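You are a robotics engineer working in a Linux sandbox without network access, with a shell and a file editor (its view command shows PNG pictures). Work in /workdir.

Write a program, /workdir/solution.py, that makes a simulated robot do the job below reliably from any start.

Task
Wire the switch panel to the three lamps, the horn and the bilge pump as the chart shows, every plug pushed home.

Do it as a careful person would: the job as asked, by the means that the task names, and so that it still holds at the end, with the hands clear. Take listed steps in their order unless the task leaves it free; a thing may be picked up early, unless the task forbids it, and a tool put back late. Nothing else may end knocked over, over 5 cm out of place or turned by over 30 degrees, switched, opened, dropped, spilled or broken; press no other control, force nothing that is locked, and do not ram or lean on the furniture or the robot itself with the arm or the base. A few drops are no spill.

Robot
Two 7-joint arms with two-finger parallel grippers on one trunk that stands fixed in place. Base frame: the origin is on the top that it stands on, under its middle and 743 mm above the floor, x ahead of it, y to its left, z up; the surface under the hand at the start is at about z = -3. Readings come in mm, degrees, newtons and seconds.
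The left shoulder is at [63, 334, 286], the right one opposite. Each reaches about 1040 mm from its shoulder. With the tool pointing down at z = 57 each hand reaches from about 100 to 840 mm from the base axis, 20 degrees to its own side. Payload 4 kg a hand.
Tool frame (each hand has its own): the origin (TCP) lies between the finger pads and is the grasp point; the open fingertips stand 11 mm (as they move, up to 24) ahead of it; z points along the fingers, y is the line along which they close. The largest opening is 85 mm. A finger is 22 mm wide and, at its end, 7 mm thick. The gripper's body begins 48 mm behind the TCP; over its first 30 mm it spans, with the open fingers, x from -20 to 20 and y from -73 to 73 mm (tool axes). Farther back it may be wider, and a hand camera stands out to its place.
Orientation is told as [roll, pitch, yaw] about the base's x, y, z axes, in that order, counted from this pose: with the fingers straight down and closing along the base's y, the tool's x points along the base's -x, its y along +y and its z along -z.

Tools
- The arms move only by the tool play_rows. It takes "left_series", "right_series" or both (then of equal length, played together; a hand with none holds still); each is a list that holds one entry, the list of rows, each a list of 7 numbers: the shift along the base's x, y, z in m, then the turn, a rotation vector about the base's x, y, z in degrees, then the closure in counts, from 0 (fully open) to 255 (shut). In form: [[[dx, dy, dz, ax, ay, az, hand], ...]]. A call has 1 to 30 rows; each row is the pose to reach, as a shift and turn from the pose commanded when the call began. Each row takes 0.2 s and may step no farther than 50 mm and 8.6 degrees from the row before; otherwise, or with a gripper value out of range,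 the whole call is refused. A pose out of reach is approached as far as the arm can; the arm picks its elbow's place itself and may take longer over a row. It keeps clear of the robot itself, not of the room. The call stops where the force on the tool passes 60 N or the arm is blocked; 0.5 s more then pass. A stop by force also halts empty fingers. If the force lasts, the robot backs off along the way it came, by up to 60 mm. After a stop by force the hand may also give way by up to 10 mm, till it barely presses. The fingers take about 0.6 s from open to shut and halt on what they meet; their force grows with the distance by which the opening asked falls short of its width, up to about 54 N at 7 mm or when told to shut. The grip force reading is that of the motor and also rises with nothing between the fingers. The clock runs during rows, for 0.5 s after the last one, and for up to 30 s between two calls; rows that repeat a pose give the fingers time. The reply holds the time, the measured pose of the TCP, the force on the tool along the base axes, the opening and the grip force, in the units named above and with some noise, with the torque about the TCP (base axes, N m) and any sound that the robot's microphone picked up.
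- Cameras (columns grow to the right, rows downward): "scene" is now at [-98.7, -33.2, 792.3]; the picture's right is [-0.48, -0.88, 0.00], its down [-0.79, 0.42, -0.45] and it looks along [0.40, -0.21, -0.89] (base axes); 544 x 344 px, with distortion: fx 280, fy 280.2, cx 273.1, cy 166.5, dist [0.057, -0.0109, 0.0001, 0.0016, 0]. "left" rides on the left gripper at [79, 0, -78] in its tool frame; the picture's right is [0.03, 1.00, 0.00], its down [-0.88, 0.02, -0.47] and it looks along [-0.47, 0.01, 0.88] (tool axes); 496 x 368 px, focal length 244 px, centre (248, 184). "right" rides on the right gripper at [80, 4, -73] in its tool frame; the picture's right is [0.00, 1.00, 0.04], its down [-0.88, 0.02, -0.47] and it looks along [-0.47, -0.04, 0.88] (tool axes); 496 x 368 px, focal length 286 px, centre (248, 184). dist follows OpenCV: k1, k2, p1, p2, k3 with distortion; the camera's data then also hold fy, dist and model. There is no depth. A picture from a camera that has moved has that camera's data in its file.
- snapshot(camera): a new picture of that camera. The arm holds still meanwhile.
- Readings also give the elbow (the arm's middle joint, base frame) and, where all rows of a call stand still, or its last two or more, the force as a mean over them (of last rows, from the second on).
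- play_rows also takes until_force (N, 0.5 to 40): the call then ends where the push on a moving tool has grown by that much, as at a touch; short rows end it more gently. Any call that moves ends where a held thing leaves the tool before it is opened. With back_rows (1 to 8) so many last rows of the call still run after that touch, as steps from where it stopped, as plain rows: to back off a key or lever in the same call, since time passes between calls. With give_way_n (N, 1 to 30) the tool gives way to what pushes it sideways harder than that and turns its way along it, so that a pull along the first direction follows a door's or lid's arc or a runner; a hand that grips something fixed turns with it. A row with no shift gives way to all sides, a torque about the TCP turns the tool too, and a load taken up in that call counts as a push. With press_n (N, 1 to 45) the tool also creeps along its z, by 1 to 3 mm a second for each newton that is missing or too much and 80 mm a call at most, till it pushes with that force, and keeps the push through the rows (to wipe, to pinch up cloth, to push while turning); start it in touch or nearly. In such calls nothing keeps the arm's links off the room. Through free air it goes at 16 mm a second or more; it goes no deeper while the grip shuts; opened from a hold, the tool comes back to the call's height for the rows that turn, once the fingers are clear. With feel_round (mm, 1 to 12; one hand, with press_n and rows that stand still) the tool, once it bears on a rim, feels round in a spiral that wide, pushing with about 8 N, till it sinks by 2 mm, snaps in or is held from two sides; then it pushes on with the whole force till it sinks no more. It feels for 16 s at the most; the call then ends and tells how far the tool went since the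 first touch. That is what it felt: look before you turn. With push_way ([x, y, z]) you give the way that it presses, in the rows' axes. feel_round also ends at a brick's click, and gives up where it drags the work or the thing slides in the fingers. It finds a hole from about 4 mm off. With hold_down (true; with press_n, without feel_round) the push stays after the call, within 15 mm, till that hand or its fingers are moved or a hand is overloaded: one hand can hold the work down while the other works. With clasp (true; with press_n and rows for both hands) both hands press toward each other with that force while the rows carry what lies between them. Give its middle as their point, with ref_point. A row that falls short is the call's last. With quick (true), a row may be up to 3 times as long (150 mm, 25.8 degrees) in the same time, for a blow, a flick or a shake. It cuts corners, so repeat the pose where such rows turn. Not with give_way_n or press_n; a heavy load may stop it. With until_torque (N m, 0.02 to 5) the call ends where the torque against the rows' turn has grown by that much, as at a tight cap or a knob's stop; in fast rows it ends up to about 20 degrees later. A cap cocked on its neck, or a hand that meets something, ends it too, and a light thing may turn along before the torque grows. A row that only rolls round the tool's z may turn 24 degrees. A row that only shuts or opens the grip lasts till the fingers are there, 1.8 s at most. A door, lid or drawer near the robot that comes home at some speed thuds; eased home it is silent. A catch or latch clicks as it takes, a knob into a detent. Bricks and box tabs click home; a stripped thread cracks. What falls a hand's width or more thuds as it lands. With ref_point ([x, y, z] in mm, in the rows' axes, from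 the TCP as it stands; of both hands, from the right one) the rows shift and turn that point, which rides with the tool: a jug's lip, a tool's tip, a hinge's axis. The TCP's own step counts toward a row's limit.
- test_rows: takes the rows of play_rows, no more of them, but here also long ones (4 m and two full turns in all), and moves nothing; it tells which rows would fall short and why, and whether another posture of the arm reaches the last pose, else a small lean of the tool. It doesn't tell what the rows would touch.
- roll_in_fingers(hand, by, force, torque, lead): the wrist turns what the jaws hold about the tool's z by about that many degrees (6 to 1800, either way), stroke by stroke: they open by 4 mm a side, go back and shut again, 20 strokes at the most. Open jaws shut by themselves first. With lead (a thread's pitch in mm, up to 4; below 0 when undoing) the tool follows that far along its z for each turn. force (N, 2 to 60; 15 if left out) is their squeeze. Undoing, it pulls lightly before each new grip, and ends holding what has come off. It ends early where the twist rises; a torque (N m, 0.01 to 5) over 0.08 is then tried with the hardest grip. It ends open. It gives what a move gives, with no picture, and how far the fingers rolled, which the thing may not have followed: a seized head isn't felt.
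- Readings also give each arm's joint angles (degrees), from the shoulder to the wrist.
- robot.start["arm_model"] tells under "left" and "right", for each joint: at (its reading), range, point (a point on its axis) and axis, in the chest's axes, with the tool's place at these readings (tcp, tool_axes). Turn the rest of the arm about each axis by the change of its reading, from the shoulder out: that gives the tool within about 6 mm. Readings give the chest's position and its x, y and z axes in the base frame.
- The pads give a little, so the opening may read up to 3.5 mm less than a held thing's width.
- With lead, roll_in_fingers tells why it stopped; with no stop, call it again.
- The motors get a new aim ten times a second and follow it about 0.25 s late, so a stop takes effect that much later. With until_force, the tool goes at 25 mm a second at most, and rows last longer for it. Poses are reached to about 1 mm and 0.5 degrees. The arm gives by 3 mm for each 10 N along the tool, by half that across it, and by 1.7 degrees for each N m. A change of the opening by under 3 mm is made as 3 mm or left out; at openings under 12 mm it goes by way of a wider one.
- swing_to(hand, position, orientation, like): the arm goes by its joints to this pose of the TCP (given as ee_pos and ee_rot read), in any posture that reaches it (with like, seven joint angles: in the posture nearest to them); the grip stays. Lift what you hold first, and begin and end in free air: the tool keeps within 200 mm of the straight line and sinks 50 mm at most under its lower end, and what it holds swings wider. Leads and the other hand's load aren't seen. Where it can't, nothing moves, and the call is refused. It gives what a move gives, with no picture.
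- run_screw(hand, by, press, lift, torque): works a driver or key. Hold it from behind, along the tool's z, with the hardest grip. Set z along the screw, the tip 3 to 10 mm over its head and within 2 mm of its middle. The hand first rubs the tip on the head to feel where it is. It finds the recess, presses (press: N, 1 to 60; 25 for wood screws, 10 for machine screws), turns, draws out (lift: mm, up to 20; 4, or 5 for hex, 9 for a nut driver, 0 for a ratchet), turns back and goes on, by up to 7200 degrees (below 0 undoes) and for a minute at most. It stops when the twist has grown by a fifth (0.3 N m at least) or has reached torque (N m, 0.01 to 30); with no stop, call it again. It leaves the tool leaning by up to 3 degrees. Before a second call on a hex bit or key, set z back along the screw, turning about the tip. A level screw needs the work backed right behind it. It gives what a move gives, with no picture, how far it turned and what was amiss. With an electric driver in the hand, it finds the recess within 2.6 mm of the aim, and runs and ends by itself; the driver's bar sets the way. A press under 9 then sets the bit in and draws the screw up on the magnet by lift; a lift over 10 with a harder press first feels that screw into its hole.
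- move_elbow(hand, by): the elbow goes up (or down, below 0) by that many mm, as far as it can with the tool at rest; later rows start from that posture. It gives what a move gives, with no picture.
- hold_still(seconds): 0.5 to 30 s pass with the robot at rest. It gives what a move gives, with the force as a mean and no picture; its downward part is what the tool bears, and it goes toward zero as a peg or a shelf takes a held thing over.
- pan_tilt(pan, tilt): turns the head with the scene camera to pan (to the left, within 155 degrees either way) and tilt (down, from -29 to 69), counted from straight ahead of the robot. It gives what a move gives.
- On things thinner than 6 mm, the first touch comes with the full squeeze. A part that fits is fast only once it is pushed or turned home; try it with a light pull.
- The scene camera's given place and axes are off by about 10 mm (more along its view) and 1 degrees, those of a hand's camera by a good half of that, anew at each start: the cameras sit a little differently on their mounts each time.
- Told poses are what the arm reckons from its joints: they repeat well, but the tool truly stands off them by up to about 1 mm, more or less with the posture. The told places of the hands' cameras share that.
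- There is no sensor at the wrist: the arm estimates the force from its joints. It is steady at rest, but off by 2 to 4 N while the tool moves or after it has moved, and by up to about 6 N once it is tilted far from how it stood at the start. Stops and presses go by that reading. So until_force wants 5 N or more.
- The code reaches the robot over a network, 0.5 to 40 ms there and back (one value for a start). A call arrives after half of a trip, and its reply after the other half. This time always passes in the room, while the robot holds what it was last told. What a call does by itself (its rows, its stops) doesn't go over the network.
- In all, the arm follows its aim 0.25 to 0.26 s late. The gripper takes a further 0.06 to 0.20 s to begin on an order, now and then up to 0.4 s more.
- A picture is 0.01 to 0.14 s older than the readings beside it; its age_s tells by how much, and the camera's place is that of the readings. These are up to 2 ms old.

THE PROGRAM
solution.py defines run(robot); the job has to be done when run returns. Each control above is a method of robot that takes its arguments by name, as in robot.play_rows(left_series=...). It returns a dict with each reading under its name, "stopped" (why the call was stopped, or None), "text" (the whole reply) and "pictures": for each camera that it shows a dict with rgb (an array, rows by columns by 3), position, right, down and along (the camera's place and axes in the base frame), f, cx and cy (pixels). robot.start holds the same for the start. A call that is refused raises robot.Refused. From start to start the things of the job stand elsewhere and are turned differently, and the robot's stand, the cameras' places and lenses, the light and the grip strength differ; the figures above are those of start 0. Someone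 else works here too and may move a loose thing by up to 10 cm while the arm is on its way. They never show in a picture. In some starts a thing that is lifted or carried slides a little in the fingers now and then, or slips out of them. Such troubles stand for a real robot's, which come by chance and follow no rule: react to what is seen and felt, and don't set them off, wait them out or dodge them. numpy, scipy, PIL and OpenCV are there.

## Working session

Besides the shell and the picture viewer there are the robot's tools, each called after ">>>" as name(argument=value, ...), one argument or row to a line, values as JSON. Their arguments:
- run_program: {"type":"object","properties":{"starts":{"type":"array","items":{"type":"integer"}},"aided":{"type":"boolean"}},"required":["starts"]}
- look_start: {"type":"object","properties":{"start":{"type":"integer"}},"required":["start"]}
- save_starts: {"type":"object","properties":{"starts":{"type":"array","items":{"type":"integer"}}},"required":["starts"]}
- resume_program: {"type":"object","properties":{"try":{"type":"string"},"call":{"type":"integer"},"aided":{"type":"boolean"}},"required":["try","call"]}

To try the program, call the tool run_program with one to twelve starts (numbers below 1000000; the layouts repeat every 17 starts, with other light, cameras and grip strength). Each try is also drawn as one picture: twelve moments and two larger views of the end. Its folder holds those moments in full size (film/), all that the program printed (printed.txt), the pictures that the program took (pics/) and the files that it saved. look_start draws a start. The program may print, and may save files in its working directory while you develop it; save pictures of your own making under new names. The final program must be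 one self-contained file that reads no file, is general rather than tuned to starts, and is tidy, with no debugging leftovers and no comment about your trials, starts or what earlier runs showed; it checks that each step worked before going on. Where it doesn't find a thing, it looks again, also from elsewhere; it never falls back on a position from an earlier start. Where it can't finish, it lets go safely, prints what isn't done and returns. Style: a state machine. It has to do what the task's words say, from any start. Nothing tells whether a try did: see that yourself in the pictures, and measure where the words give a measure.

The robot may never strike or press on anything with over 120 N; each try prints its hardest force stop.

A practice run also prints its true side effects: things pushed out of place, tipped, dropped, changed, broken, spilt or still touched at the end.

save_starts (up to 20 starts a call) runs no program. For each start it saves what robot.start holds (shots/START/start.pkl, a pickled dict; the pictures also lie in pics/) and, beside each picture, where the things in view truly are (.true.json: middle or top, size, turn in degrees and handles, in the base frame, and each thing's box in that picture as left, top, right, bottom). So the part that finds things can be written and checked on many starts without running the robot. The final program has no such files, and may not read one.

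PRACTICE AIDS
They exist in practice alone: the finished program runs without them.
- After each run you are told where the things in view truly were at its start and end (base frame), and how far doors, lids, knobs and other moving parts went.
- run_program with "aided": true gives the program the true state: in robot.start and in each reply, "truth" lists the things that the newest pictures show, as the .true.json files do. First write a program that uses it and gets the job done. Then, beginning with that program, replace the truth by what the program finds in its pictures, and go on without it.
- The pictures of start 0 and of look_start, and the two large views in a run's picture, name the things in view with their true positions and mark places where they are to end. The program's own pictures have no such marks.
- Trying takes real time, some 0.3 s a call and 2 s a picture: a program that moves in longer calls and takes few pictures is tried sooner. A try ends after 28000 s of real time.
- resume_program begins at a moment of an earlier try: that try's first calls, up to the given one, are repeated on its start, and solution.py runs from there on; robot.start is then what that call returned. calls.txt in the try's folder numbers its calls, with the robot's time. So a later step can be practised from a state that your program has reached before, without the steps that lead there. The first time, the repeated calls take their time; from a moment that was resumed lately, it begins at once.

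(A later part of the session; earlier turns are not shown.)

```bash
cd /workdir && cat src/60_plan.py
```

```text
# ---------------------------------------------------------------------------- planning

CORD_LENGTH = 330.0
GRIP_DEPTH, HOVER = 18.5, 58.0
# Places of the fingers along a plug: those that leave its front free to go home, and those that only move it.
FIRM_OFFSETS, LOOSE_OFFSETS = (-4.0, 0.0, -8.0, -12.0), (-4.0, 2.0, 8.0, 14.0, -10.0, -15.0, -19.0)
LEANS = sorted(itertools.product(range(-32, 33, 4), (0, -5, 5, -10, 10, -20, 20, -30, 30)),
               key=lambda lean: np.hypot(1.5 * lean[0], lean[1]))


@dataclass
class Grip:
    """A way to take a plug, or a piece of cord given in the form of a plug."""
    arm: Arm
    plug: Plug
    pose: Pose
    gap: float
    cost: float
    width: float


@dataclass
class Move:
    """What to do next: a grip, and the socket to take the plug to or else the place to leave it at."""
    cost: float
    grip: Grip
    socket: int = None
    place: Plug = None


def gripper_points(pose, gap):
    """Points along the edges of the gripper's solids."""
    solids = np.array(gripper_solids(pose.position, pose.axes, gap))
    shares = np.linspace(0, 1, 8)[:, None, None, None]
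    return np.vstack([solids[0], (solids[1:, :4] * shares + solids[1:, 4:] * (1 - shares)).reshape(-1, 3)])


def meets_board(board, pose, gap, filled=()):
    """Whether the gripper would touch the board or the plugs in the `filled` sockets."""
    x, y, z = board.local(gripper_points(pose, gap)).T
    steps = ((PLANK[0][0] - 1.5, PLANK[2][1] + 2), (-1.5, BLOCK_TOP * board.scale + 3), (36, 122))
    beside = (y > PLANK[1][0]) & (y < PLANK[1][1])
    at_plug = (np.abs(y[:, None] - board.socket_ys()[list(filled)]) < 14).any(axis=1)
    return any((beside & (x > front) & (z < top)).any() for front, top in steps) or (
        at_plug & (x > -42) & (z < SOCKET_HEIGHT + 12)).any()


def carrying(plug, hold, roll, pitch):
    """The tool's pose that puts a held plug here; `hold` is the plug's middle in the tool frame."""
    return Pose(plug.position - tool_axes(plug.heading, roll, pitch) @ hold, plug.heading, roll, pitch)


def roll_at(arm, board, plug, hold, pitch):
    """The least roll with which the arm brings a held plug to this place, or None."""
    for roll in sorted(range(-48, 49, 3), key=abs):
        pose = carrying(plug, hold, roll, pitch)
        if all(arm.reaches(pose.shifted(by * along(plug.heading))) for by in (6, -22)):
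            return None if meets_board(board, pose, 26.0) else roll
    return None


class Planner:
    """Chooses the next move from a survey."""

    def __init__(self, survey, arms, wiring, filled, failures):
        self.survey, self.board, self.arms = survey, survey.board, arms
        self.wiring, self.filled, self.failures = wiring, filled, failures

    def count(self, colour):
        """How many of a lead's plugs are home."""
        return list(self.filled.values()).count(colour)

    def wired_cord(self, colour):
        """About where a lead's cord lies once both its plugs are home, in the board's plane."""
        ends = self.board.socket_ys()[list(self.wiring[colour])]
        half, angles = np.ptp(ends) / 2, np.linspace(0, np.pi, 60)
        sag = 0.8 * np.sqrt(max((CORD_LENGTH / 2) ** 2 - half ** 2, 0))
        return np.column_stack([-40 - sag * np.sin(angles), ends.mean() + half * np.cos(angles)])

    def cord_points(self, colour, heights):
        points = np.vstack([grid[self.survey.agreed(colour, grid) > 0.6] for grid in map(self.survey.layer, heights)])
        return points[self.board.local(points)[:, 0] < PLANK[0][0] - 8]

    def obstacles(self, plug, width):
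        """Points about a plug or a piece of cord: those the fingers must miss, and cords that they may press on."""
        local = np.moveaxis(np.mgrid[3:49:5, -36:34:1.5, -33:34:1.5], 0, -1)[..., (1, 2, 0)]
        points = np.append(plug.position[:2], self.board.origin[2]) + local @ turn("z", plug.heading).T
        others = [other for other in self.survey.plugs if other is not plug]
        known = plug.solids(width / 2 + 3) + [other.solids(BODY_HALF + 1)[0] for other in others]
        low, high = points[:3], points[3:]
        cords = [low[self.survey.agreed("taken", low, without=known) > 0.6]]
        cords += [high[self.survey.agreed(colour, high) > 0.5] for colour in set(self.filled.values()) - {plug.colour}]
        hard = [np.zeros((0, 3))] + [other.surface() for other in others]
        return np.vstack(hard if width > 10 else hard + cords), np.vstack(cords)

    def covered(self, plug):
        """Whether another lead's cord runs over a plug."""
        top = plug.world(box(np.arange(-12, 13, 1.5), np.arange(-4.5, 5, 1.5), (BODY_HALF,)))
        over = top + np.arange(2, 30, 4)[:, None, None] * UP
        return any((self.survey.agreed(colour, over) > 0.7).sum() > 5
                   and any((sight.at(colour, top[None]) > 0.8).sum() > 5 for sight in self.survey.sights)
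                   for colour in COLOURS if colour != plug.colour)

    def placement(self, arm, plug, width, offsets, lean, obstacles):
        """The best grip with the tool at this lean, or None where the fingers find no room."""
        roll, pitch = lean[0], lean[1] + plug.pitch
        axes, grips = tool_axes(plug.heading, roll, pitch), []
        floors = (1.8, 2 * CORD_RADIUS + 0.6) if width > 10 else (0.8,)

        def clearance(points, tcp, gap):
            x, y, z = ((points - tcp) @ axes).T
            above = finger_reach(gap) - z
            return np.maximum(np.abs(x) - 11, np.abs(y) - gap / 2 - 7 - 0.12 * above)[above > -3].min(initial=8.0)

        for offset, left, right in itertools.product(offsets, (7.0, 4.5, 2.5), (7.0, 4.5, 2.5)):
            gap = width + left + right
            middle = plug.position + offset * plug.frame[:, 0] + (left - right) / 2 * axes[:, 1]
            room = middle[2] - self.board.origin[2] - np.abs(axes[2, :2]) @ (11, gap / 2 + 7)
            depths = [max(GRIP_DEPTH, finger_reach(width) + (room - floor) / axes[2, 2]) for floor in floors]
            hard, soft = (clearance(points, middle - depths[0] * axes[:, 2], gap) for points in obstacles)
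            depth = depths[-1 if soft < 1 else 0]
            tcp = middle - depth * axes[:, 2]
            if hard > 0 and depth < finger_reach(width) + (2 if width > 10 else -0.5):
                cost = (1.2 / (hard + 1) + 0.7 * ramp(soft, 4, -8) + 0.8 / left + 0.8 / right
                        + abs(offset - offsets[0]) / 15 + np.hypot(1.5 * lean[0], lean[1]) / 25
                        + self.past_failures(arm, tcp) + wrist_distance(arm.hand, tcp, axes) / 2000)
                grips.append(Grip(arm, plug, Pose(tcp, plug.heading, roll, pitch), gap, cost, width))
        return next((grip for grip in sorted(grips, key=lambda grip: grip.cost)
                     if not meets_board(self.board, grip.pose, grip.gap, self.filled) and arm.reaches(grip.pose)), None)

    def past_failures(self, arm, position):
        distances = [(np.linalg.norm(position - place), hand) for hand, place in self.failures]
        return sum((1.5 * (distance < 5) + (distance < 30)) * (1 if hand == arm.hand else 0.6)
                   for distance, hand in distances)

    def best_grip(self, arm, plug, width, offsets, obstacles, suits=lambda pitch: True):
        """The grip with the least lean that the arm reaches and whose pitch suits what is to follow."""
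        def free(lean):
            poses = [carrying(plug, (offset, 0, GRIP_DEPTH + 2), *lean) for offset in (min(offsets), max(offsets))]
            return any(arm.reaches(pose) and not meets_board(self.board, pose, width + 5) for pose in poses)

        leans = (lean for lean in LEANS if suits(lean[1]) and free(lean))
        grips = (self.placement(arm, plug, width, offsets, lean, obstacles) for lean in itertools.islice(leans, 3))
        return min(filter(None, grips), key=lambda grip: grip.cost, default=None)

    def blockers(self, socket, plug):
        """The other loose plugs that lie under a socket's plug."""
        place = (-25, self.board.socket_ys()[socket])
        return [other for other in self.survey.plugs
                if other is not plug and (np.abs(self.board.local(other.position)[:2] - place) < (40, 34)).all()]

    def loops_round(self, position):
        """The colours of the wired leads whose loops enclose a point."""
        place = self.board.local(position)[:2]
        return {colour for colour in COLOURS if self.count(colour) == 2 and self.loop_depth(colour, place) > 0}

    def loop_depth(self, colour, place):
        """How far a place in the board's plane lies inside the loop that a lead makes once it is wired."""
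        cord = self.wired_cord(colour)
        outline = np.vstack([cord, cord[[-1, 0]] * (0, 1)]).astype(np.float32)
        return cv2.pointPolygonTest(outline, tuple(place), True)

    def would_hook(self, plug, socket):
        """Whether taking a lead's first plug to this socket would wind its cord round a loop that lies over it."""
        ys = self.board.socket_ys()
        loops = [self.loops_round(end.position) for end in self.survey.plugs if end.colour == plug.colour]
        for colour in set.union(*loops) if self.count(plug.colour) == 0 else ():
            low, high = np.sort(ys[list(self.wiring[colour])])
            stays_in = colour in set.intersection(*loops) and low < ys[socket] < high
            side = np.sign(self.board.local(plug.position)[1] - (low + high) / 2)
            stays_out = colour not in self.loops_round(plug.position) and side * (2 * ys[socket] - low - high) > high - low
            if not (stays_in or stays_out):
                return True
        return False

    def order_cost(self, plug, socket):
        """How much it hinders the rest of the job to take this plug to this socket now."""
        ys = self.board.socket_ys()
        twin = sum(self.wiring[plug.colour]) - socket
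        cost = 8.0 * len(self.blockers(socket, plug))
        if twin in self.filled:
            return cost - 6
        side = np.sign(ys[socket] - ys[twin])
        for other in self.survey.plugs:
            place = self.board.local(other.position)[:2]
            if other.colour != plug.colour:
                cramped = min(np.linalg.norm((other.position - base)[:2]) for base in SHOULDERS.values()) < 340
                cost += (0.4 + 0.5 * cramped) * ramp(self.loop_depth(plug.colour, place), -35, -10)
            elif other is not plug:
                ahead = plug.frame[:, 0] + other.frame[:, 0] + 0.5 * along(self.board.heading)
                on_the_left = np.cross(ahead, plug.position - other.position)[2]
                cost += 2.0 * ramp(on_the_left * side, 20, -20) + 5.0 * ramp((ys[socket] - place[1]) * side, 130, 20)
        hindering = [other for other in self.blockers(twin, plug) if other.colour != plug.colour]
        return cost + 2.0 * len(hindering) + 8.0 * self.would_hook(plug, socket)

    def wiring_moves(self, plug, obstacles):
        width, hold = 2 * BODY_HALF * self.board.scale, (FIRM_OFFSETS[0], 0, GRIP_DEPTH)
        for socket, arm in itertools.product(set(self.wiring[plug.colour]) - set(self.filled), self.arms):
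            target = seat(self.board, plug.colour, socket)
            rolls = functools.cache(functools.partial(roll_at, arm, self.board, target, hold))
            grip = self.best_grip(arm, plug, width, FIRM_OFFSETS, obstacles, lambda pitch: rolls(pitch) is not None)
            if grip and abs(grip.pose.roll) <= 16:
                roll = rolls(round(grip.pose.pitch - plug.pitch))
                yield Move(grip.cost + abs(roll) / 25 + self.order_cost(plug, socket), grip, socket)

    def free_place(self, grip):
        """A place near by where the gripped plug can be left and taken again with ease."""
        plug, cell = grip.plug, 2.0
        grid = self.survey.layer(5.0, cell)
        taken = np.max([self.survey.agreed("taken", grid + z * UP, 1.0) for z in (-2, 5, 15, 25)], axis=0) > 0.6
        way = np.linalg.norm((grid - plug.position)[..., :2], axis=-1)
        taken &= ~((way < 45) & (np.abs((grid - plug.position) @ plug.frame[:, 1]) < 11))
        costs = 6 * ramp(ndimage.distance_transform_edt(~taken) * cell, 38, 12) + way / 90 + 4 * (way < 35)
        flat = self.board.local(grid)[..., :2]
        costs += 8 * ramp(flat[..., 0], -85, -55) + 2 * ramp(flat[..., 0], -200, -300)
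        heading = self.board.heading + float(np.clip(wrap(plug.heading - self.board.heading), -45, 45))
        for twin in self.survey.plugs:
            if twin.colour == plug.colour and 10 < np.linalg.norm(twin.position - plug.position) < 40:
                away = plug.frame[:, 1] * np.sign((plug.position - twin.position) @ plug.frame[:, 1])
                costs += 5 * ramp((grid - plug.position) @ away, 130, 0)
        for colour, sockets in self.wiring.items():
            home = [socket for socket in sockets if socket in self.filled]
            if colour != plug.colour:
                costs += (0.5 + len(home)) * ramp(cKDTree(self.wired_cord(colour)).query(flat)[0], 45, 15)
            elif home:
                reach = np.linalg.norm(flat - (-40, self.board.socket_ys()[home[0]]), axis=-1)
                costs += 8 * ramp(reach, CORD_LENGTH - 110, CORD_LENGTH - 50)
        hold = (plug.position - grip.pose.position) @ grip.pose.axes
        places = grid[::4, ::4].reshape(-1, 3)[np.argsort(costs[::4, ::4], axis=None)]
        places = (Plug(plug.colour, place + (BODY_HALF * self.board.scale - 5) * UP, heading) for place in places)
        return next((place for place in places
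                     if grip.arm.reaches(carrying(place, hold, 0, grip.pose.pitch - plug.pitch))
                     and grip.arm.reaches(carrying(place, hold, 0, 0))), None)

    def shifting_moves(self, plug, obstacles, cost):
        for arm in self.arms:
            grip = self.best_grip(arm, plug, 2 * BODY_HALF * self.board.scale, LOOSE_OFFSETS, obstacles)
            place = grip and self.free_place(grip)
            if place:
                yield Move(cost + 0.7 * grip.cost, grip, place=place)

    def cord_pieces(self, colour, end):
        """Straight pieces of a lead's cord that lie on the table, from those nearest to a point on."""
        points = self.cord_points(colour, (CORD_RADIUS, 7))
        plugs = [plug for plug in self.survey.plugs if plug.colour == colour]
        for plug in plugs + [seat(self.board, colour, socket) for socket in self.wiring[colour] if socket in self.filled]:
            points = points[np.linalg.norm((points - plug.position)[:, :2], axis=1) > (28 if plug.likeness else 70)]
        tried = []
        for point in points[np.argsort(np.linalg.norm(points - end, axis=1))]:
            if len(tried) == 24:
                break
            if any(np.linalg.norm(point - place) < 14 for place in tried):
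                continue
            tried.append(point)
            near = points[np.linalg.norm(points - point, axis=1) < 14]
            middle = near.mean(axis=0)
            if len(near) >= 8 and np.linalg.norm((middle - point)[:2]) < 4:
                line = np.linalg.svd((near - middle)[:, :2])[2][0]
                heading = self.board.heading + float(wrap(2 * (heading_of(line) - self.board.heading))) / 2
                yield Plug(colour, np.append(middle[:2], self.board.origin[2] + CORD_RADIUS), heading)

    def tugging_moves(self, colour, end, cost):
        """Moves that draw a lead's end away from where it is hemmed in or hidden, by a free piece of its cord."""
        others = [self.cord_points(other, (3, 11, 19, 27, 35)) for other in set(self.filled.values()) - {colour}]
        others = cKDTree(np.vstack(others + [self.board.origin])[:, :2])
        lengths = np.arange(10.0, 91.0 if self.count(colour) else 151.0, 5.0)
        wanted = np.clip(self.board.local(end)[0] + 215, 50, lengths[-1])
        for piece in self.cord_pieces(colour, end):
            paths = piece.position + turn("z", np.arange(0, 360, 20))[:, None, :, 0] * lengths[:, None]
            depth = -self.board.local(paths)[..., 0]
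            free = np.cumprod((others.query(paths[..., :2])[0] > 19) & (depth > 55) & (depth < 320), axis=1)
            remoteness = np.linalg.norm(piece.position - end)
            gains = free * (np.linalg.norm(paths - end, axis=-1) - remoteness + depth - depth[:, 0].mean()) / 2
            gains = (np.minimum(gains, wanted) - 0.05 * lengths).ravel()
            if gains.max() < 20 or self.count(colour) == 0 and self.loops_round(piece.position):
                continue
            places = paths.reshape(-1, 3)
            obstacles = self.obstacles(piece, 2 * CORD_RADIUS + 2)
            for arm in self.arms:
                grip = self.best_grip(arm, piece, 2 * CORD_RADIUS + 2, (0.0,), obstacles)
                for index in np.argsort(-gains)[:(gains >= 20).sum()] if grip else ():
                    if arm.reaches(grip.pose.shifted(places[index] - piece.position)):
                        yield Move(cost + grip.cost + remoteness / 100 + 2 * (1 - gains[index] / wanted), grip,
                                   place=replace(piece, position=places[index]))
                        break

    def hidden_end(self, colour):
        """The likeliest place of a plug that is not seen: where its cord comes nearest to the board."""
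        points = self.cord_points(colour, (CORD_RADIUS, 7))
        for plug in self.survey.plugs:
            points = points[(np.linalg.norm(points - plug.position, axis=1) > 45) | (plug.colour != colour)]
        return max(points, key=lambda point: self.board.local(point)[0], default=self.board.origin)

    def next_move(self, active):
        """The cheapest move; changing from the `active` arm costs a little."""
        moves, stuck = [], []

        def cheapest():
            return min((move.cost for move in moves), default=np.inf)

        obstacles = {id(plug): self.obstacles(plug, 2 * BODY_HALF * self.board.scale) for plug in self.survey.plugs}
        for plug in self.survey.plugs:
            begun, covered = self.count(plug.colour) > 0, self.covered(plug)
            buried = covered or not begun and bool(self.loops_round(plug.position))
            direct = [] if covered else list(self.wiring_moves(plug, obstacles[id(plug)]))
            moves += direct
            if buried or min((move.grip.cost for move in direct), default=np.inf) > 3:
                stuck.append((plug, buried, -2.5 if begun else 3.5))
            elif begun:
                stuck += [(other, self.covered(other) or self.loops_round(other.position), -2.5)
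                          for other in self.blockers(direct[0].socket, plug)]
        for plug, buried, cost in stuck:
            if cost < cheapest() and not buried:
                moves += self.shifting_moves(plug, obstacles[id(plug)], cost)
            if cost + 1.5 < cheapest():
                moves += self.tugging_moves(plug.colour, plug.world(np.array([BOOT_END, 0, 0])), cost + 0.5)
        for colour in COLOURS:
            known = sum(plug.colour == colour for plug in self.survey.plugs) + self.count(colour)
            if known < 2 and cheapest() > 7:
                moves += self.tugging_moves(colour, self.hidden_end(colour), 6.0)
        log_moves(self, moves)  # DEBUG
        return min(moves, key=lambda move: move.cost + 0.15 * (move.grip.arm is not active), default=None)
```

```bash
cd /workdir && cat src/20_arm.py; cat dev/debug.py
```

```text
# ---------------------------------------------------------------------------- the arms

SHOULDERS = {"left": np.array([60.0, 330.0, 286.0]), "right": np.array([60.0, -330.0, 286.0])}
UPPER_ARM, FOREARM, WRIST_TO_TCP = 421.0, 314.4, 309.6
WRIST_RANGE = (262.0, 715.0)
FULL_GAP = 85.0
ELBOW_OUT = 55.0


def finger_reach(gap):
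    """How far the fingertips stand ahead of the TCP at this opening."""
    return float(np.interp(gap, (0, 15, 31, 52, 68, 85), (24.4, 24.4, 23.6, 20.8, 16.9, 11.0)))


def gripper_solids(tcp, tool, gap, margin=0.0):
    """The fingers and the gripper's body as convex solids."""
    half, tip = gap / 2, finger_reach(gap) + margin
    solids = [box((-38, 38), (-45, 45), (-140, -48 + margin))]
    for side in (-1, 1):
        def level(width, inner, outer, z):
            return box((-width - margin, width + margin), (side * (inner - margin), side * (outer + margin)), (z,))
        solids.append(np.vstack([level(11, half, half + 7, tip), level(11, half, half + 14, tip - 38)]))
        solids.append(np.vstack([level(14, half, half + 30, tip - 37), level(19, half / 3, 66, -72)]))
    return [tcp + corners @ tool.T for corners in solids]


def robot_solids(readings):
    """The mast and both arms as generous convex solids."""
    ball = np.vstack([np.eye(3), -np.eye(3), box(*[(-0.6, 0.6)] * 3)])
    limbs = [(np.zeros(3), 200 * UP, 80), (np.array([-30.0, 0.0, 0.0]), np.array([-600.0, 0.0, 0.0]), 150)]
    for hand in HANDS:
        shoulder, elbow = SHOULDERS[hand], np.array(readings[hand + "_elbow"])
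        tcp = np.array(readings[hand + "_ee_pos"])
        ahead = (turn("xyz", *readings[hand + "_ee_rot"]) @ TOOL_DOWN)[:, 2]
        wrist = tcp - WRIST_TO_TCP * ahead
        limbs += [(shoulder * (1, 1, 0), shoulder, 85), (shoulder, elbow, 65), (elbow, wrist, 60),
                  (wrist, tcp, 55), (tcp - 150 * ahead, tcp - 40 * ahead, 100)]
    return [np.vstack([a + radius * ball, b + radius * ball]) for a, b, radius in limbs]


def wrist_distance(hand, position, tool):
    return float(np.linalg.norm(position - WRIST_TO_TCP * tool[:, 2] - SHOULDERS[hand]))


def elbow_circle(wrist):
    """The circle on which the elbow can lie, from the shoulder: its middle, its top and its left."""
    distance = np.linalg.norm(wrist)
    line = wrist / distance
    foot = min((UPPER_ARM ** 2 - FOREARM ** 2 + distance ** 2) / (2 * distance), UPPER_ARM - 1)
    top = UP - line * line[2]
    top *= np.sqrt(UPPER_ARM ** 2 - foot ** 2) / np.linalg.norm(top)
    return line * foot, top, np.cross(top, line)


def swivel_of(hand, readings):
    """How far the elbow is swung outward from its highest place."""
    tool = turn("xyz", *readings[hand + "_ee_rot"]) @ TOOL_DOWN
    _, top, left = elbow_circle(readings[hand + "_ee_pos"] - WRIST_TO_TCP * tool[:, 2] - SHOULDERS[hand])
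    elbow = readings[hand + "_elbow"] - SHOULDERS[hand]
    return heading_of((elbow @ top, elbow @ left * np.sign(SHOULDERS[hand][1])))


def joints_for(hand, position, tool):
    """Approximate joint angles for a pose, with the elbow swung out and the wrist flipped."""
    if hand == "right":
        mirror = np.diag([1.0, -1.0, 1.0])
        position, tool = mirror @ position, mirror @ tool @ mirror
    wrist = position - WRIST_TO_TCP * tool[:, 2] - SHOULDERS["left"]
    middle, top, left = elbow_circle(wrist)
    elbow = middle + along(ELBOW_OUT)[:2] @ (top, left)
    q1, q2 = heading_of(elbow), np.degrees(np.arccos(elbow[2] / UPPER_ARM))
    forearm = turn("ZY", q1, q2).T @ (wrist - elbow)
    q3, q4 = heading_of(forearm), np.degrees(np.arccos(forearm[2] / np.linalg.norm(forearm)))
    rest = (turn("ZY", q1, q2) @ turn("ZY", q3, q4)).T @ tool
    q5, q6 = heading_of(rest[:, 2]), np.degrees(np.arccos(np.clip(rest[2, 2], -1, 1)))
    q7 = heading_of((rest[2, 0], -rest[2, 1]))
    return wrap([-q1, q2, q3, q4, q5 + 180, -q6, q7 + 180])


@dataclass
class Pose:
    position: np.ndarray
    heading: float
    roll: float = 0.0
    pitch: float = 0.0

    @property
    def axes(self):
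        return tool_axes(self.heading, self.roll, self.pitch)

    def shifted(self, by):
        return replace(self, position=self.position + by)

    def at_height(self, z):
        return replace(self, position=np.array([*self.position[:2], z]))


class Rig:
    """The robot and its latest readings."""

    def __init__(self, robot):
        self.robot = robot
        self.readings = dict(robot.start)
        self.sounds = ""

    def call(self, control, **arguments):
        try:
            reply = getattr(self.robot, control)(**arguments)
        except self.robot.Refused as refusal:
            raise Trouble(f"{control} was refused: {refusal}") from refusal
        if "clock" in reply:
            self.readings = reply
        self.sounds += str(reply.get("heard", ""))
        trace_call(control, arguments, reply)  # DEBUG
        return reply

    def look_from_head(self):
        return View.of(self.call("snapshot", camera="scene")["pictures"]["scene"])

    def turn_head(self, target):
        line = target - np.array(self.robot.start["pictures"]["scene"]["position"])
        tilt = np.degrees(np.arctan2(-line[2], np.linalg.norm(line[:2])))
        self.call("pan_tilt", pan=heading_of(line), tilt=float(min(tilt, 68.0)))


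class Arm:
    """One arm with its gripper and hand camera."""

    def __init__(self, rig, hand):
        self.rig, self.hand = rig, hand
        self.side = 1.0 if hand == "left" else -1.0
        self.shoulder = SHOULDERS[hand]
        self.asked_gap = FULL_GAP
        self.aim_position, self.aim_axes = self.position, self.axes
        self.pose = self.measured_pose()
        self.camera_place = (rig.robot.start["pictures"][hand]["position"] - self.position) @ self.axes

    def reading(self, name):
        return np.array(self.rig.readings[f"{self.hand}_{name}"], float)

    @property
    def position(self):
        return self.reading("ee_pos")

    @property
    def axes(self):
        return turn("xyz", *self.reading("ee_rot")) @ TOOL_DOWN

    @property
    def gap(self):
        return float(self.reading("finger_gap"))

    @property
    def force(self):
        return self.reading("contact_force")

    @property
    def flipped(self):
        return self.reading("joint angles")[5] < 0

    def measured_pose(self, near_heading=0.0):
        heading, roll, pitch = Rotation.from_matrix(self.axes @ TOOL_DOWN).as_euler("ZXY", degrees=True)
        return Pose(self.position, near_heading + float(wrap(heading - near_heading)), roll, pitch)

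    def wound(self, pose):
        """The same pose with its heading counted within the wrist's turning range."""
        middle = heading_of(pose.position - self.shoulder) - 25 * self.side
        return replace(pose, heading=middle + float(wrap(pose.heading - middle)))

    def reaches(self, pose):
        """Whether the wrist is in range and the hand and its camera clear the mast and both arm bases."""
        axes = pose.axes
        if not WRIST_RANGE[0] <= wrist_distance(self.hand, pose.position, axes) <= WRIST_RANGE[1]:
            return False
        rim = pose.position + np.array([(0, 50, -70), (0, -50, -70), (90, 0, -80), (55, 45, -165),
                                        (55, -45, -165), (-40, 0, -150)]) @ axes.T
        posts = np.array([SHOULDERS["left"][:2], SHOULDERS["right"][:2], (0.0, 0.0)])
        return np.linalg.norm(rim[:, None, :2] - posts, axis=-1).min() > 85

    def leaned(self, pose):
        """The pose's axes, leaned just enough about the TCP to keep the wrist in range."""
        axes = pose.axes
        for _ in range(45):
            distance = wrist_distance(self.hand, pose.position, axes)
            missing = np.clip(distance, *WRIST_RANGE) - distance
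            if abs(missing) < 0.2:
                break
            pivot = np.cross(pose.position - self.shoulder, axes[:, 2])
            angle = np.clip(missing / WRIST_TO_TCP, -0.02, 0.02)
            axes = Rotation.from_rotvec(pivot / np.linalg.norm(pivot) * angle).as_matrix() @ axes
        return axes

    def viewpoint(self, target, distance, heading, roll, pitch, off_axis):
        """A pose within reach, near these angles, whose camera sees `target` at `off_axis` from the tool's z."""
        sight = self.camera_place + distance * turn("y", -off_axis)[:, 2]
        changes = itertools.product((0, -20, 20, -40, 40), range(-42, 43, 6), range(-20, 21, 10))
        for change in sorted(changes, key=lambda change: np.linalg.norm(change)):
            angles = np.add((heading, roll, pitch), change)
            pose = Pose(target - tool_axes(*angles) @ sight, *angles)
            if self.reaches(pose):
                return pose
        raise Trouble(f"the {self.hand} hand cannot look at that place")

    def route(self, poses, step, turn_step=7.0):
        """Steps of at most one row each through the poses, as (pose, axes)."""
        steps, last, last_axes = [], self.pose, self.aim_axes
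        for pose in map(self.wound, poses):
            start = np.array([*last.position, last.heading, last.roll, last.pitch])
            change = np.array([*pose.position, pose.heading, pose.roll, pose.pitch]) - start
            count = int(np.ceil(max(np.linalg.norm(change[:3]) / step, np.linalg.norm(change[3:]) / turn_step, 1)))
            for share in np.arange(1, count + 1) / count:
                values = start + share * change
                last = Pose(values[:3], *values[3:])
                swing = Rotation.from_matrix(self.leaned(last) @ last_axes.T).as_rotvec(degrees=True)
                parts = max(int(np.ceil(np.linalg.norm(swing) / 8.2)), 1)
                before = steps[-1][0].position if steps else self.pose.position
                for part in np.arange(1, parts + 1) / parts:
                    axes = Rotation.from_rotvec(swing * part, degrees=True).as_matrix() @ last_axes
                    steps.append((replace(last, position=before + part * (last.position - before)), axes))
                last_axes = steps[-1][1]
        return steps

    def series(self, steps):
        counts = 255 if self.asked_gap <= 0 else int(np.clip(round((85.4 - self.asked_gap) / 0.336), 0, 255))
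        rows = [[*((pose.position - self.aim_position) / 1000).tolist(),
                 *Rotation.from_matrix(axes @ self.aim_axes.T).as_rotvec(degrees=True).tolist(), counts]
                for pose, axes in steps]
        return {self.hand + "_series": [rows]}

    def play(self, steps, **options):
        """Play up to 30 rows; True if the last one was reached with no stop."""
        reply = self.rig.call("play_rows", **self.series(steps), **options)
        self.pose, self.aim_axes = steps[-1]
        self.aim_position = self.pose.position
        if reply.get("stopped") or "out of reach" in reply["text"]:
            nearest = min(steps, key=lambda step: np.linalg.norm(step[0].position - self.position)
                          + angle_between(step[1], self.axes))[0]
            self.take_measured_pose(nearest.heading)
            return False
        return True

    def take_measured_pose(self, near_heading):
        self.pose, self.aim_position, self.aim_axes = self.measured_pose(near_heading), self.position, self.axes

    def move(self, *poses, gap=None, step=40.0, **options):
        """Go through the poses; True if the last one was reached."""
        self.asked_gap = self.asked_gap if gap is None else gap
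        steps = self.route(poses, step)
        if not all(self.play(steps[first:first + 30], **options) for first in range(0, len(steps), 30)):
            return False
        # Stops leave the robot's aim slightly off the one kept here; the readings pull it back.
        miss = self.position - self.aim_position
        share = 1.0 if np.linalg.norm(miss) > 3 and np.linalg.norm(self.force) < 5 else 0.35
        twist = Rotation.from_matrix(self.axes @ self.aim_axes.T).as_rotvec()
        self.aim_position = self.aim_position + share * miss
        self.aim_axes = Rotation.from_rotvec(share * twist).as_matrix() @ self.aim_axes
        return np.linalg.norm(miss) < 6

    def go(self, *poses, **options):
        if not self.move(*poses, **options):
            raise Trouble(f"the {self.hand} hand did not get there")

    def travel(self, pose, floor, gap=None):
        """Go to a pose through free air, no lower than `floor` on the way across."""
        self.mind_elbow()
        way = [end.at_height(floor) for end in (self.pose, pose) if end.position[2] < floor]
        self.go(*way, pose, gap=gap)

    def mind_elbow(self):
        """Keep the elbow swung out, where all joints of the flipped wrist are far from their ends."""
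        swivel = swivel_of(self.hand, self.rig.readings)
        if self.flipped and abs(swivel - ELBOW_OUT) > 16:
            _, top, _ = elbow_circle(self.position - WRIST_TO_TCP * self.axes[:, 2] - self.shoulder)
            by = top[2] * (along(ELBOW_OUT)[0] - along(swivel)[0])
            if abs(by) > 15 and swivel > 0:
                self.rig.call("move_elbow", hand=self.hand, by=float(by))

    def nudge(self, *shifts, toward=None):
        """Shift the aim through these offsets, turning it by what the tool's measured axes lack of `toward`."""
        lack = Rotation.from_matrix((self.axes if toward is None else toward) @ self.axes.T).as_rotvec(degrees=True)
        axes = Rotation.from_rotvec(np.clip(lack, -4.5, 4.5), degrees=True).as_matrix() @ self.aim_axes
        return self.play([(replace(self.pose, position=self.aim_position + shift), axes) for shift in shifts])

    def pivot(self, point, axes):
        """Turn the tool about a point until it has these axes."""
        swing = Rotation.from_matrix(axes @ self.axes.T).as_rotvec()
        turns = Rotation.from_rotvec(np.linspace(0.25, 1, 4)[:, None] * swing).as_matrix()
        self.play([(replace(self.pose, position=point + part @ (self.aim_position - point)), part @ self.aim_axes)
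                   for part in turns])

    def feel_round(self, way):
        """Press what is held this way and let it feel for a hole."""
        self.play([(replace(self.pose, position=self.aim_position), self.aim_axes)] * 11,
                  press_n=26, feel_round=7, push_way=way.tolist())
        self.take_measured_pose(self.pose.heading)

    def withdraw(self, distance):
        """Draw the fingers back along their length, giving way to any cord that has caught on them."""
        top = self.pose.shifted(-distance * self.axes[:, 2])
        for _ in range(5):
            if self.move(top, step=15.0):
                return
            slack = 25 * along(heading_of(self.force))
            self.move(self.pose.shifted(slack - 10 * UP), step=10.0)
            top = top.shifted(slack)
        raise Trouble(f"the {self.hand} hand is caught")

    def relax(self):
        """Bring the aim back to where the tool is, so that it presses no more."""
        pose = self.measured_pose(self.pose.heading)
        halfway = Rotation.from_matrix([self.aim_axes, self.axes]).mean().as_matrix()
        self.play([(replace(pose, position=(self.aim_position + self.position) / 2), halfway), (pose, self.axes)])

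    def set_gap(self, gap):
        self.asked_gap = gap
        self.nudge(np.zeros(3), np.zeros(3))

    def swing(self, pose):
        """Go to a pose with the wrist flipped, so that it turns freely either way about plugs that point outward."""
        axes = pose.axes
        self.rig.call("swing_to", hand=self.hand, position=pose.position.tolist(),
                      orientation=Rotation.from_matrix(axes @ TOOL_DOWN).as_euler("xyz", degrees=True).tolist(),
                      like=joints_for(self.hand, pose.position, axes).tolist())
        self.take_measured_pose(self.wound(pose).heading)

    def look(self):
        picture = self.rig.call("snapshot", camera=self.hand)["pictures"][self.hand]
        return View.of(picture, hand=self.hand, tcp=self.position, tool=self.axes, gap=self.gap)

import pickle as _pickle, time as _time, os as _os, dataclasses as _dc
np.set_printoptions(precision=1, suppress=True, linewidth=200)
DEBUG = {'n': 0, 'truth': None, 'pic': 0}
def log(*a):
    if DEBUG.get('live'):
        with open('log.txt', 'a') as f: print(*a, file=f)
    elif DEBUG.get('echo'): print(*a)
def plain(o):
    if _dc.is_dataclass(o): return {'__cls': type(o).__name__, **{k: plain(v) for k, v in vars(o).items()}}
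    if isinstance(o, dict): return {k: plain(v) for k, v in o.items()}
    if isinstance(o, (list, tuple)): return type(o)(plain(v) for v in o)
    return o
def unplain(o):
    if isinstance(o, dict):
        d = {k: unplain(v) for k, v in o.items() if k != '__cls'}
        if '__cls' in o:
            c = globals()[o['__cls']]; x = c.__new__(c); x.__dict__.update(d); return x
        return d
    if isinstance(o, (list, tuple)): return type(o)(unplain(v) for v in o)
    return o
def keep(tag, **k):
    if DEBUG.get('live'):
        with open('kept.pkl', 'ab') as f: _pickle.dump(plain(dict(tag=tag, n=DEBUG['n'], truth=DEBUG['truth'], **k)), f)
def kept(run):
    out = []
    with open(f'{run}/kept.pkl', 'rb') as f:
        while True:
            try: out.append(unplain(_pickle.load(f)))
            except (EOFError, _pickle.UnpicklingError): return out
def trace_call(control, a, r):
    DEBUG['n'] += 1
    if r.get('truth'): DEBUG['truth'] = r['truth']
    if 'clock' not in r: return
    h = a.get('hand') or ('left' if 'left_series' in a else 'right')
    extra = {k: v for k, v in r.items() if 'heard' in k or 'went' in k or 'reach' in k}
    log(f"   #{DEBUG['n']} t{r['clock']} {control[:5]} {h[0]}", r[h+'_ee_pos'], r[h+'_ee_rot'], 'F', r[h+'_contact_force'], 'g', r[h+'_finger_gap'],
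        'q', ','.join(str(int(x)) for x in r[h+'_joint angles']), 'sw', int(swivel_of(h, r)),
        [k for k in a if 'series' not in k and control == 'play_rows'] or '', (r['stopped'] or '')[:110], extra or '')
def _P(b, p): return f"{p.colour[0]}({','.join(str(int(round(x))) for x in b.local(p.position))} h{wrap(p.heading-b.heading):.0f} p{p.pitch:.0f} L{p.likeness:.2f})"
def _true(p):
    T = [t for t in DEBUG['truth'] or [] if t['name'] == p.colour + ' plug']
    if not T: return ''
    t = min(T, key=lambda t: np.linalg.norm(t['centre'] - p.position))
    return f"true-est {(t['centre'] - p.position) @ turn('z', p.heading)} yaw {wrap(t['yaw'] + 90 - p.heading):.0f} tilt {t.get('tilt')}"
def _M(b, m):
    g = m.grip
    return (f"{m.cost:.1f} {g.arm.hand[0]} {_P(b, g.plug)} w{g.width:.0f} a{(g.pose.position + 20 * g.pose.axes[:, 2] - g.plug.position) @ g.plug.frame[:, 0]:.0f} g{g.gap:.0f} r{g.pose.roll:.0f} p{g.pose.pitch:.0f} c{g.cost:.1f} -> "
            + (str(m.socket) if m.place is None else _P(b, m.place)))
def log_moves(pl, moves):
    log(' plugs', *[_P(pl.board, p) for p in pl.survey.plugs]); DEBUG['moves'] = moves
def log_move(job): log(' MOVE', _M(job.board, job.move))
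def log_fit(job, p): log(' fit', _P(job.board, p), _true(p))
def log_held(job, sight):
    a = job.arm; p = Plug(job.move.grip.plug.colour, a.position + a.axes @ job.hold, job.board.heading)
    f = fit_plug([sight], job.board, p, (2.0, 0, 0, 0, 0))
    log(' held', job.hold, 'seen dx %.1f L%.2f' % ((f.position - p.position) @ p.frame[:, 0], f.likeness), _true(p))
    keep('held', view=sight.view, plug=p, board=job.board, shift=job.hue_shifts[a.hand])
def keep_survey(job, sights):
    keep('survey', views=[s.view for s in sights], board=job.board, shift=job.hue_shifts[job.arm.hand], filled=job.filled, wiring=job.wiring, failures=job.failures,
         workers=[a.hand for a in job.workers], mounts=job.mounts, hand=job.arm.hand)
```

```bash
cd /workdir && cat src/10_geometry.py src/30_board.py; cat dev/ev.py dev/sv.py dev/replay.py dev/mv.py
```

```text
# ---------------------------------------------------------------------------- geometry

TOOL_DOWN = np.diag([-1.0, 1.0, -1.0])
UP = np.array([0.0, 0.0, 1.0])


def turn(axes, *angles):
    return Rotation.from_euler(axes, angles if len(angles) > 1 else angles[0], degrees=True).as_matrix()


def tool_axes(heading, roll=0.0, pitch=0.0):
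    """Tool orientation for a plug along `heading`: rolled about the plug, pitched about the pads."""
    return turn("ZXY", heading, roll, pitch) @ TOOL_DOWN


def wrap(angle):
    return (np.asarray(angle) + 180.0) % 360.0 - 180.0


def along(heading):
    return np.array([np.cos(np.radians(heading)), np.sin(np.radians(heading)), 0.0])


def heading_of(vector):
    return float(np.degrees(np.arctan2(vector[1], vector[0])))


def angle_between(axes_a, axes_b):
    return float(np.degrees(Rotation.from_matrix(axes_a @ axes_b.T).magnitude()))


def box(xs, ys, zs):
    return np.array(list(itertools.product(xs, ys, zs)), float)


def lattice(origin, row_step, column_step, rows, columns):
    """Points of a flat grid in space, rows by columns by 3."""
    return (np.asarray(origin, float) + np.arange(rows)[:, None, None] * np.asarray(row_step)
            + np.arange(columns)[None, :, None] * np.asarray(column_step))


def ramp(value, zero, one):
    return np.clip((value - zero) / (one - zero), 0.0, 1.0)


def fill_hull(canvas, pixels, value, smooth=False):
    hull = cv2.convexHull(np.round(np.clip(pixels, -8000, 8000) * 16).astype(np.int32))
    cv2.fillConvexPoly(canvas, hull, value, cv2.LINE_AA if smooth else cv2.LINE_8, 4)


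def climb(score, start, steps, halvings):
    """Pattern search for the highest score; returns the best parameters and their score."""
    best, steps = np.array(start, float), np.array(steps, float)
    top = score(best)
    for _ in range(halvings):
        for _ in range(12):
            before = top
            for index, sign in itertools.product(np.flatnonzero(steps), (1, -1)):
                trial = best.copy()
                trial[index] += sign * steps[index]
                value = score(trial)
                if value > top:
                    best, top = trial, value
            if top == before:
                break
        steps /= 2
    return best, top


@dataclass
class View:
    """A picture with its camera; the columns of `axes` are its right, down and along."""
    rgb: np.ndarray
    position: np.ndarray
    axes: np.ndarray
    focal: np.ndarray
    centre: np.ndarray
    dist: np.ndarray
    hand: str = None
    tcp: np.ndarray = None
    tool: np.ndarray = None
    gap: float = None

    @classmethod
    def of(cls, picture, **more):
        axes = np.column_stack([picture[key] for key in ("right", "down", "along")])
        return cls(np.ascontiguousarray(picture["rgb"], np.uint8), np.array(picture["position"], float), axes,
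                   np.array([picture["f"], picture.get("fy", picture["f"])], float),
                   np.array([picture["cx"], picture["cy"]], float) - 0.5,
                   np.array(picture.get("dist", np.zeros(5)), float), **more)

    def corrected(self, mount):
        """This view with the camera shifted and turned on its bracket by `mount` (tool axes)."""
        twist = Rotation.from_rotvec(self.tool @ mount[3:], degrees=True).as_matrix()
        return replace(self, position=self.position + self.tool @ mount[:3], axes=twist @ self.axes)

    def depth(self, points):
        return (points - self.position) @ self.axes[:, 2]

    def project(self, points):
        local = (points - self.position) @ self.axes
        flat = local[..., :2] / np.maximum(local[..., 2:], 1.0)
        if self.dist.any():
            k1, k2, p1, p2, k3 = self.dist
            x, y = flat[..., 0], flat[..., 1]
            r2 = np.minimum(x * x + y * y, 3.0)
            gain = 1 + r2 * (k1 + r2 * (k2 + r2 * k3))
            flat = np.stack([x * gain + 2 * p1 * x * y + p2 * (r2 + 2 * x * x),
                             y * gain + 2 * p2 * x * y + p1 * (r2 + 2 * y * y)], -1)
        return flat * self.focal + self.centre

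    def sample(self, image, points, outside=0.0):
        """Values of `image` (in this view's pixels) at a grid of points in space."""
        pixels = self.project(points).astype(np.float32).reshape(-1, points.shape[-2], 2)
        values = cv2.remap(image, pixels[..., 0], pixels[..., 1], cv2.INTER_LINEAR,
                           borderMode=cv2.BORDER_CONSTANT, borderValue=(outside,) * 4)
        return values.reshape(points.shape[:-1] + image.shape[2:])

    def outline(self, solids):
        """Mask of the pixels covered by convex solids, each given by its corners."""
        canvas = np.zeros(self.rgb.shape[:2], np.uint8)
        for corners in solids:
            depth = self.depth(corners)
            ahead = depth > 10
            if not ahead.any():
                continue
            near, far = corners[~ahead][:, None], corners[ahead][None]
            share = (10 - depth[~ahead][:, None]) / (depth[ahead][None] - depth[~ahead][:, None])
            cut = (near + share[..., None] * (far - near)).reshape(-1, 3)
            fill_hull(canvas, self.project(np.vstack([corners[ahead], cut])), 1)
        return canvas > 0


# ---------------------------------------------------------------------------- the board

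# The board's nominal shape; its place, its heading and the size of its blocks are measured.
PANEL_SOCKETS = (96.0, 48.0, 0.0, -48.0, -96.0)
DEVICE_SOCKETS = (375.0, 285.0, 195.0, -195.0, -290.0)
BLOCKS = [(0.0, 122.0)] + [(y, 32.0) for y in DEVICE_SOCKETS]
BLOCK_DEPTH, BLOCK_TOP, SOCKET_HEIGHT, RING_RADIUS = 104.0, 56.5, 36.4, 3.3
PLANK = ((-11.0, 115.0), (-350.0, 438.0), (0.0, 11.0))


@dataclass
class Board:
    origin: np.ndarray
    heading: float
    scale: float = 1.0
    offsets: np.ndarray = field(default_factory=lambda: np.zeros((len(PANEL_SOCKETS + DEVICE_SOCKETS), 3)))

    def world(self, points):
        return self.origin + np.asarray(points, float) @ turn("z", self.heading).T

    def local(self, points):
        return (np.asarray(points, float) - self.origin) @ turn("z", self.heading)

    def part(self, corners, y):
        """Where a part of nominal size is when it stands at `y` along the board."""
        return self.world(corners * self.scale + (0, y, 0))

    def socket_ys(self):
        return np.append(self.scale * np.array(PANEL_SOCKETS), DEVICE_SOCKETS)

    def sockets(self):
        return self.world([(0, y, self.scale * SOCKET_HEIGHT) for y in self.socket_ys()] + self.offsets)

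    def blocks(self):
        return np.array([self.part(box((0, BLOCK_DEPTH), (-half, half), (PLANK[2][1], BLOCK_TOP)), y)
                         for y, half in BLOCKS])

    def labels(self):
        return np.array([self.part(box((9, 18), (-19, 19), (BLOCK_TOP,)), y) for y in self.socket_ys()])

    def fittings(self):
        return np.array([self.part(box((42, 96), (-25, 25), (BLOCK_TOP, 112)), y) for y in DEVICE_SOCKETS])

    def plank(self, margin=0.0):
        return self.world(box(*[(low - margin, high + margin) for low, high in PLANK[:2]], PLANK[2]))


def board_guesses(view, shade, seen, count=4):
    """Places of long dark bars on the table, as (x, y, heading) of either front."""
    cell, size = 8.0, 240
    middle = np.array([400.0, 0.0, 40.0])
    pattern = np.full((26, 104), -1.0, np.float32)
    pattern[5:21, 7:97] = 1.0
    pattern -= pattern.mean()
    dark = (ramp(shade, 0.8, 0.5) * 2 - 1).astype(np.float32) * seen
    found = []
    for heading in np.arange(-90.0, 90.0, 2.5):
        ahead, left = along(heading) * cell, along(heading + 90) * cell
        grid = lattice(middle - (ahead + left) * size / 2, ahead, left, size, size)
        match = cv2.filter2D(view.sample(dark, grid), -1, pattern, borderType=cv2.BORDER_CONSTANT)
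        match[np.linalg.norm(grid - middle, axis=-1) > 500] = -np.inf
        best = np.unravel_index(np.argmax(match), match.shape)
        found.append((match[best], grid[best], heading))
    bars = []
    for _, centre, heading in sorted(found, key=lambda item: -item[0]):
        if all(np.linalg.norm(centre - c) > 90 or abs(wrap(2 * (heading - h))) > 30 for c, h in bars):
            bars.append((centre, heading))
    return [(*(centre - 50 * along(front) - 46 * along(front + 90))[:2], front)
            for centre, heading in bars[:count] for front in (heading, float(wrap(heading + 180)))]


def find_board(view, readings):
    """The board's rough pose from a scene picture, or None."""
    seen = ~view.outline(robot_solids(readings))
    red = cv2.GaussianBlur(view.rgb[..., 0].astype(np.float32), (0, 0), 0.7)
    table = view.outline([box((120, 500), (-250, 250), (0,))]) & seen
    if table.sum() < 200:
        return None
    shade = red / np.percentile(red[table], 60)
    dark = ramp(shade, 0.9, 0.45)
    plain = (np.abs(shade - cv2.blur(shade, (7, 7))) < 0.05) & (shade > 0.65)
    lettering = np.minimum(cv2.morphologyEx(shade, cv2.MORPH_TOPHAT, np.ones((7, 7), np.uint8)), 0.4) / 0.4
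    tint = view.rgb / np.median(view.rgb[table], axis=0)
    vivid = np.ptp(tint, axis=-1) > 0.4 * tint.max(axis=-1) + 0.1

    def board_at(p):
        return Board(np.array([p[0], p[1], -5.0]), p[2], p[3])

    def likeness(p, zone):
        board, canvas = board_at(p), np.zeros(shade.shape, np.uint8)
        for pixels in view.project(board.blocks()):
            fill_hull(canvas, pixels, 255, smooth=True)
        for pixels in (*view.project(board.fittings()), *view.project(board.labels())):
            fill_hull(canvas, pixels, 110, smooth=True)
        model = canvas[zone].astype(float)
        return np.corrcoef(model, dark[zone])[0, 1] - 2 * (p[3] - 1) ** 2 if model.std() > 0 else -1.0

    results = []
    for guess in board_guesses(view, shade, seen):
        rough = board_at((*guess, 1.0))
        zone = view.outline([rough.world(box((-50, 135), (-420, 510), (0, BLOCK_TOP)))]) & seen
        front = view.outline([rough.world(box((-260, -50), (-200, 280), (0,)))]) & seen
        if zone.sum() > 500 and front.sum() > 200 and dark[zone].std() > 0:
            best, score = climb(lambda p: likeness(p, zone), (*guess, 1.0), (12, 12, 2, 0.03), 4)
            labels = view.outline(board_at(best).labels()) & seen
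            lettered = lettering[labels].sum() / (labels.sum() + 40)
            leads = min(vivid[front].mean(), 0.02) / 0.02
            results.append((score + plain[front].mean() + lettered + 0.3 * leads, score, best))
    if not results:
        return None
    _, score, best = max(results, key=lambda item: item[0])
    DEBUG['board'] = sorted([(round(a, 2), round(b, 2)) for a, b, _ in results])[::-1][:3]  # DEBUG
    return board_at(best) if score > 0.55 else None
import sys,re,glob
# dev/ev.py RUNPREFIX : clean moves as colour+socket, others in full with their move number and survey index
for d in sorted(glob.glob(f'runs/{sys.argv[1]}'+('' if '_' in sys.argv[1] else '_*'))):
    T=open(d+'/log.txt').read().split(' MOVE');print('\n=='+d[5:],*re.findall('TROUBLE.*',T[0]),end=' ');sv=T[0].count('SURVEY\n')
    for n,t in enumerate(T[1:],1):
        h=t.split('\n')[0];W=[x.replace(' {}','').strip() for x in re.findall(' way left (.*)',t)];X=re.findall('TROUBLE (?:the )?(.*)',t)
        if not X and len(W)==2 and W[1].endswith(' snap'): print(h.split()[2][0]+h.split()[-1],end=' ')
        else:
            X=[f'!{x}'+(f' x{X.count(x)}' if X.count(x)>1 else '') for x in dict.fromkeys(X)]
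            print(re.sub(' +',' ',f'\n  m{n} s{sv-1}'+h.replace(' p0 L0.00','')+' '+' '.join(re.findall(r' held.*true-est (.*)',t)+W+X)),end='\n  ')
        sv+=t.count('SURVEY\n')
print()
import sys; sys.path.insert(0,'dev')
from sol import *
# dev/sv.py RUN:TAG:INDEX[:views] ... -> view/sv.png (turned so that the board is at the top)
I=[];C={}
for a in sys.argv[1:]:
    r,tag,i,*w=a.split(':');C.setdefault(r,None);C[r]=C[r] or kept('runs/'+r);k=[k for k in C[r] if k['tag']==tag][int(i)]
    V=sorted(k['views'],key=lambda v:-k['board'].local(v.position)[1]) if 'views' in k else [k['view']]
    I+=[V[int(j)].rgb[::-1,::-1] for j in (w[0] if w else range(len(V)))]
n=3 if len(I)>4 or len(I)==3 else min(2,len(I));I+=[0*I[0]]*(-len(I)%n)
cv2.imwrite('view/sv.png',np.vstack([np.hstack(I[j:j+n]) for j in range(0,len(I),n)])[...,::-1])
import sys,pickle,time;sys.path.insert(0,'dev')
from sol import *
import sol
from types import SimpleNamespace as NS
_C={}
def planner(run,i,**over):
    if run not in _C: _C[run]=[k for k in kept('runs/'+run) if k['tag']=='survey']
    k={**_C[run][i],**over};b=k['board']
    rig=Rig(NS(start=pickle.load(open('shots/0/start.pkl','rb'))));arms=[Arm(rig,h) for h in k['workers']]
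    O=[Sight(v,b,k['shift']) for v in k['views']]
    return Planner(Survey(O,b,[seat(b,c,s) for s,c in k['filled'].items()]),arms,k['wiring'],k['filled'],k['failures']),k
if __name__=='__main__':
    for a in sys.argv[1:]:
        r,i=a.split(':');P,k=planner(r,int(i));t=time.time();P.next_move(P.arms[0]);print(a,'%.1fs'%(time.time()-t),sorted(k['filled']),len(P.survey.plugs))
        for m in sorted(DEBUG['moves'],key=lambda m:m.cost)[:2]:print('   ',sol._M(P.board,m))
import sys,re
# dev/mv.py RUN N [FROMSTATE] : compact calls of the N-th move
t=open(f'runs/{sys.argv[1]}/log.txt').read().split(' MOVE')[int(sys.argv[2])]
if len(sys.argv)>3: t=t[t.index(sys.argv[3]):]
t=t.split('SURVEY')[0] if len(sys.argv)<5 else t
t=re.sub(r"play_ | q [-\d,]+ sw -?\d+|[\[\]',]","",t) if len(sys.argv)<5 else re.sub(r"play_ |[\[\]']","",t)
print(re.sub(' +',' ',t))
```

```bash
cd /workdir && python3 dev/ev.py 016 | grep -v '^ *$' | awk '/start7/,/start8/' | cut -c1-220
```

```text
==016_start7 r5 r0 w7 w2 b3 b8 y1 y6 
 m9 s8 1.3 l r(-14,375,36 h2 p-3 L0.76) w15 a-4 g29 r0 p-3 c1.3 -> 0 !cord holds the plug back
 m10 s9 5.3 l g(-175,43,2 h57) w7 a0 g21 r0 p0 c0.6 -> g(-274,60,2 h57) !green lead slipped out of the fingers
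  g9 
 m12 s11 -5.0 r g(-109,28,12 h78 p0 L0.87) w15 a-4 g26 r0 p0 c1.0 -> 4 [1.1 0.8 7.9] yaw -58 tilt 93 11.1 11.2 felt 3.4 snap
 m13 s12 8.1 r r(-147,241,2 h47) w7 a0 g21 r0 p0 c0.7 -> r(-294,267,2 h47) 
 m14 s13 8.0 r r(-195,195,2 h-63) w7 a0 g21 r0 p0 c0.6 -> r(-318,173,2 h-63) !fingers closed to 1.1 mm, not on the red lead alone
 m15 s14 8.0 r r(-193,227,2 h47) w7 a0 g21 r0 p0 c0.7 -> r(-310,159,2 h47) !fingers closed to 1.5 mm, not on the red lead alone
 m16 s15 8.2 r r(-175,162,2 h-51) w7 a0 g21 r0 p0 c0.6 -> r(-305,87,2 h-51) !fingers closed to 1.1 mm, not on the red lead alone
 m17 s16 8.7 l r(-163,148,2 h-41) w7 a0 g21 r0 p0 c1.1 -> r(-279,80,2 h-41) !fingers closed to 1.9 mm, not on the red lead alone
 m18 s17 0.6 l r(-14,94,35 h-5 p-10 L0.79) w15 a-4 g26 r0 p-10 c0.6 -> 0 -1.1 -0.7 -0.1 -0.3 !red plug did not snap home
 m19 s18 1.5 r r(-15,94,36 h-3 p-3 L0.78) w15 a0 g29 r0 p-3 c1.5 -> 0 -0.6 -1.0 -0.5 -0.0 !red plug did not snap home
 m20 s19 9.1 r r(-167,135,2 h-23) w7 a0 g18 r0 p5 c1.5 -> r(-315,161,2 h-23) !fingers closed to 0.4 mm, not on the red lead alone
 m21 s20 9.1 r r(-175,253,2 h23) w7 a0 g21 r0 p0 c0.7 -> r(-318,227,2 h23) !fingers closed to 1.9 mm, not on the red lead alone
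 m22 s21 9.0 r r(-129,273,2 h19) w7 a0 g21 r0 p0 c0.7 -> r(-259,348,2 h19) !fingers closed to 1.1 mm, not on the red lead alone
==016_start8 y1 y6 r0 r5 w7 
```

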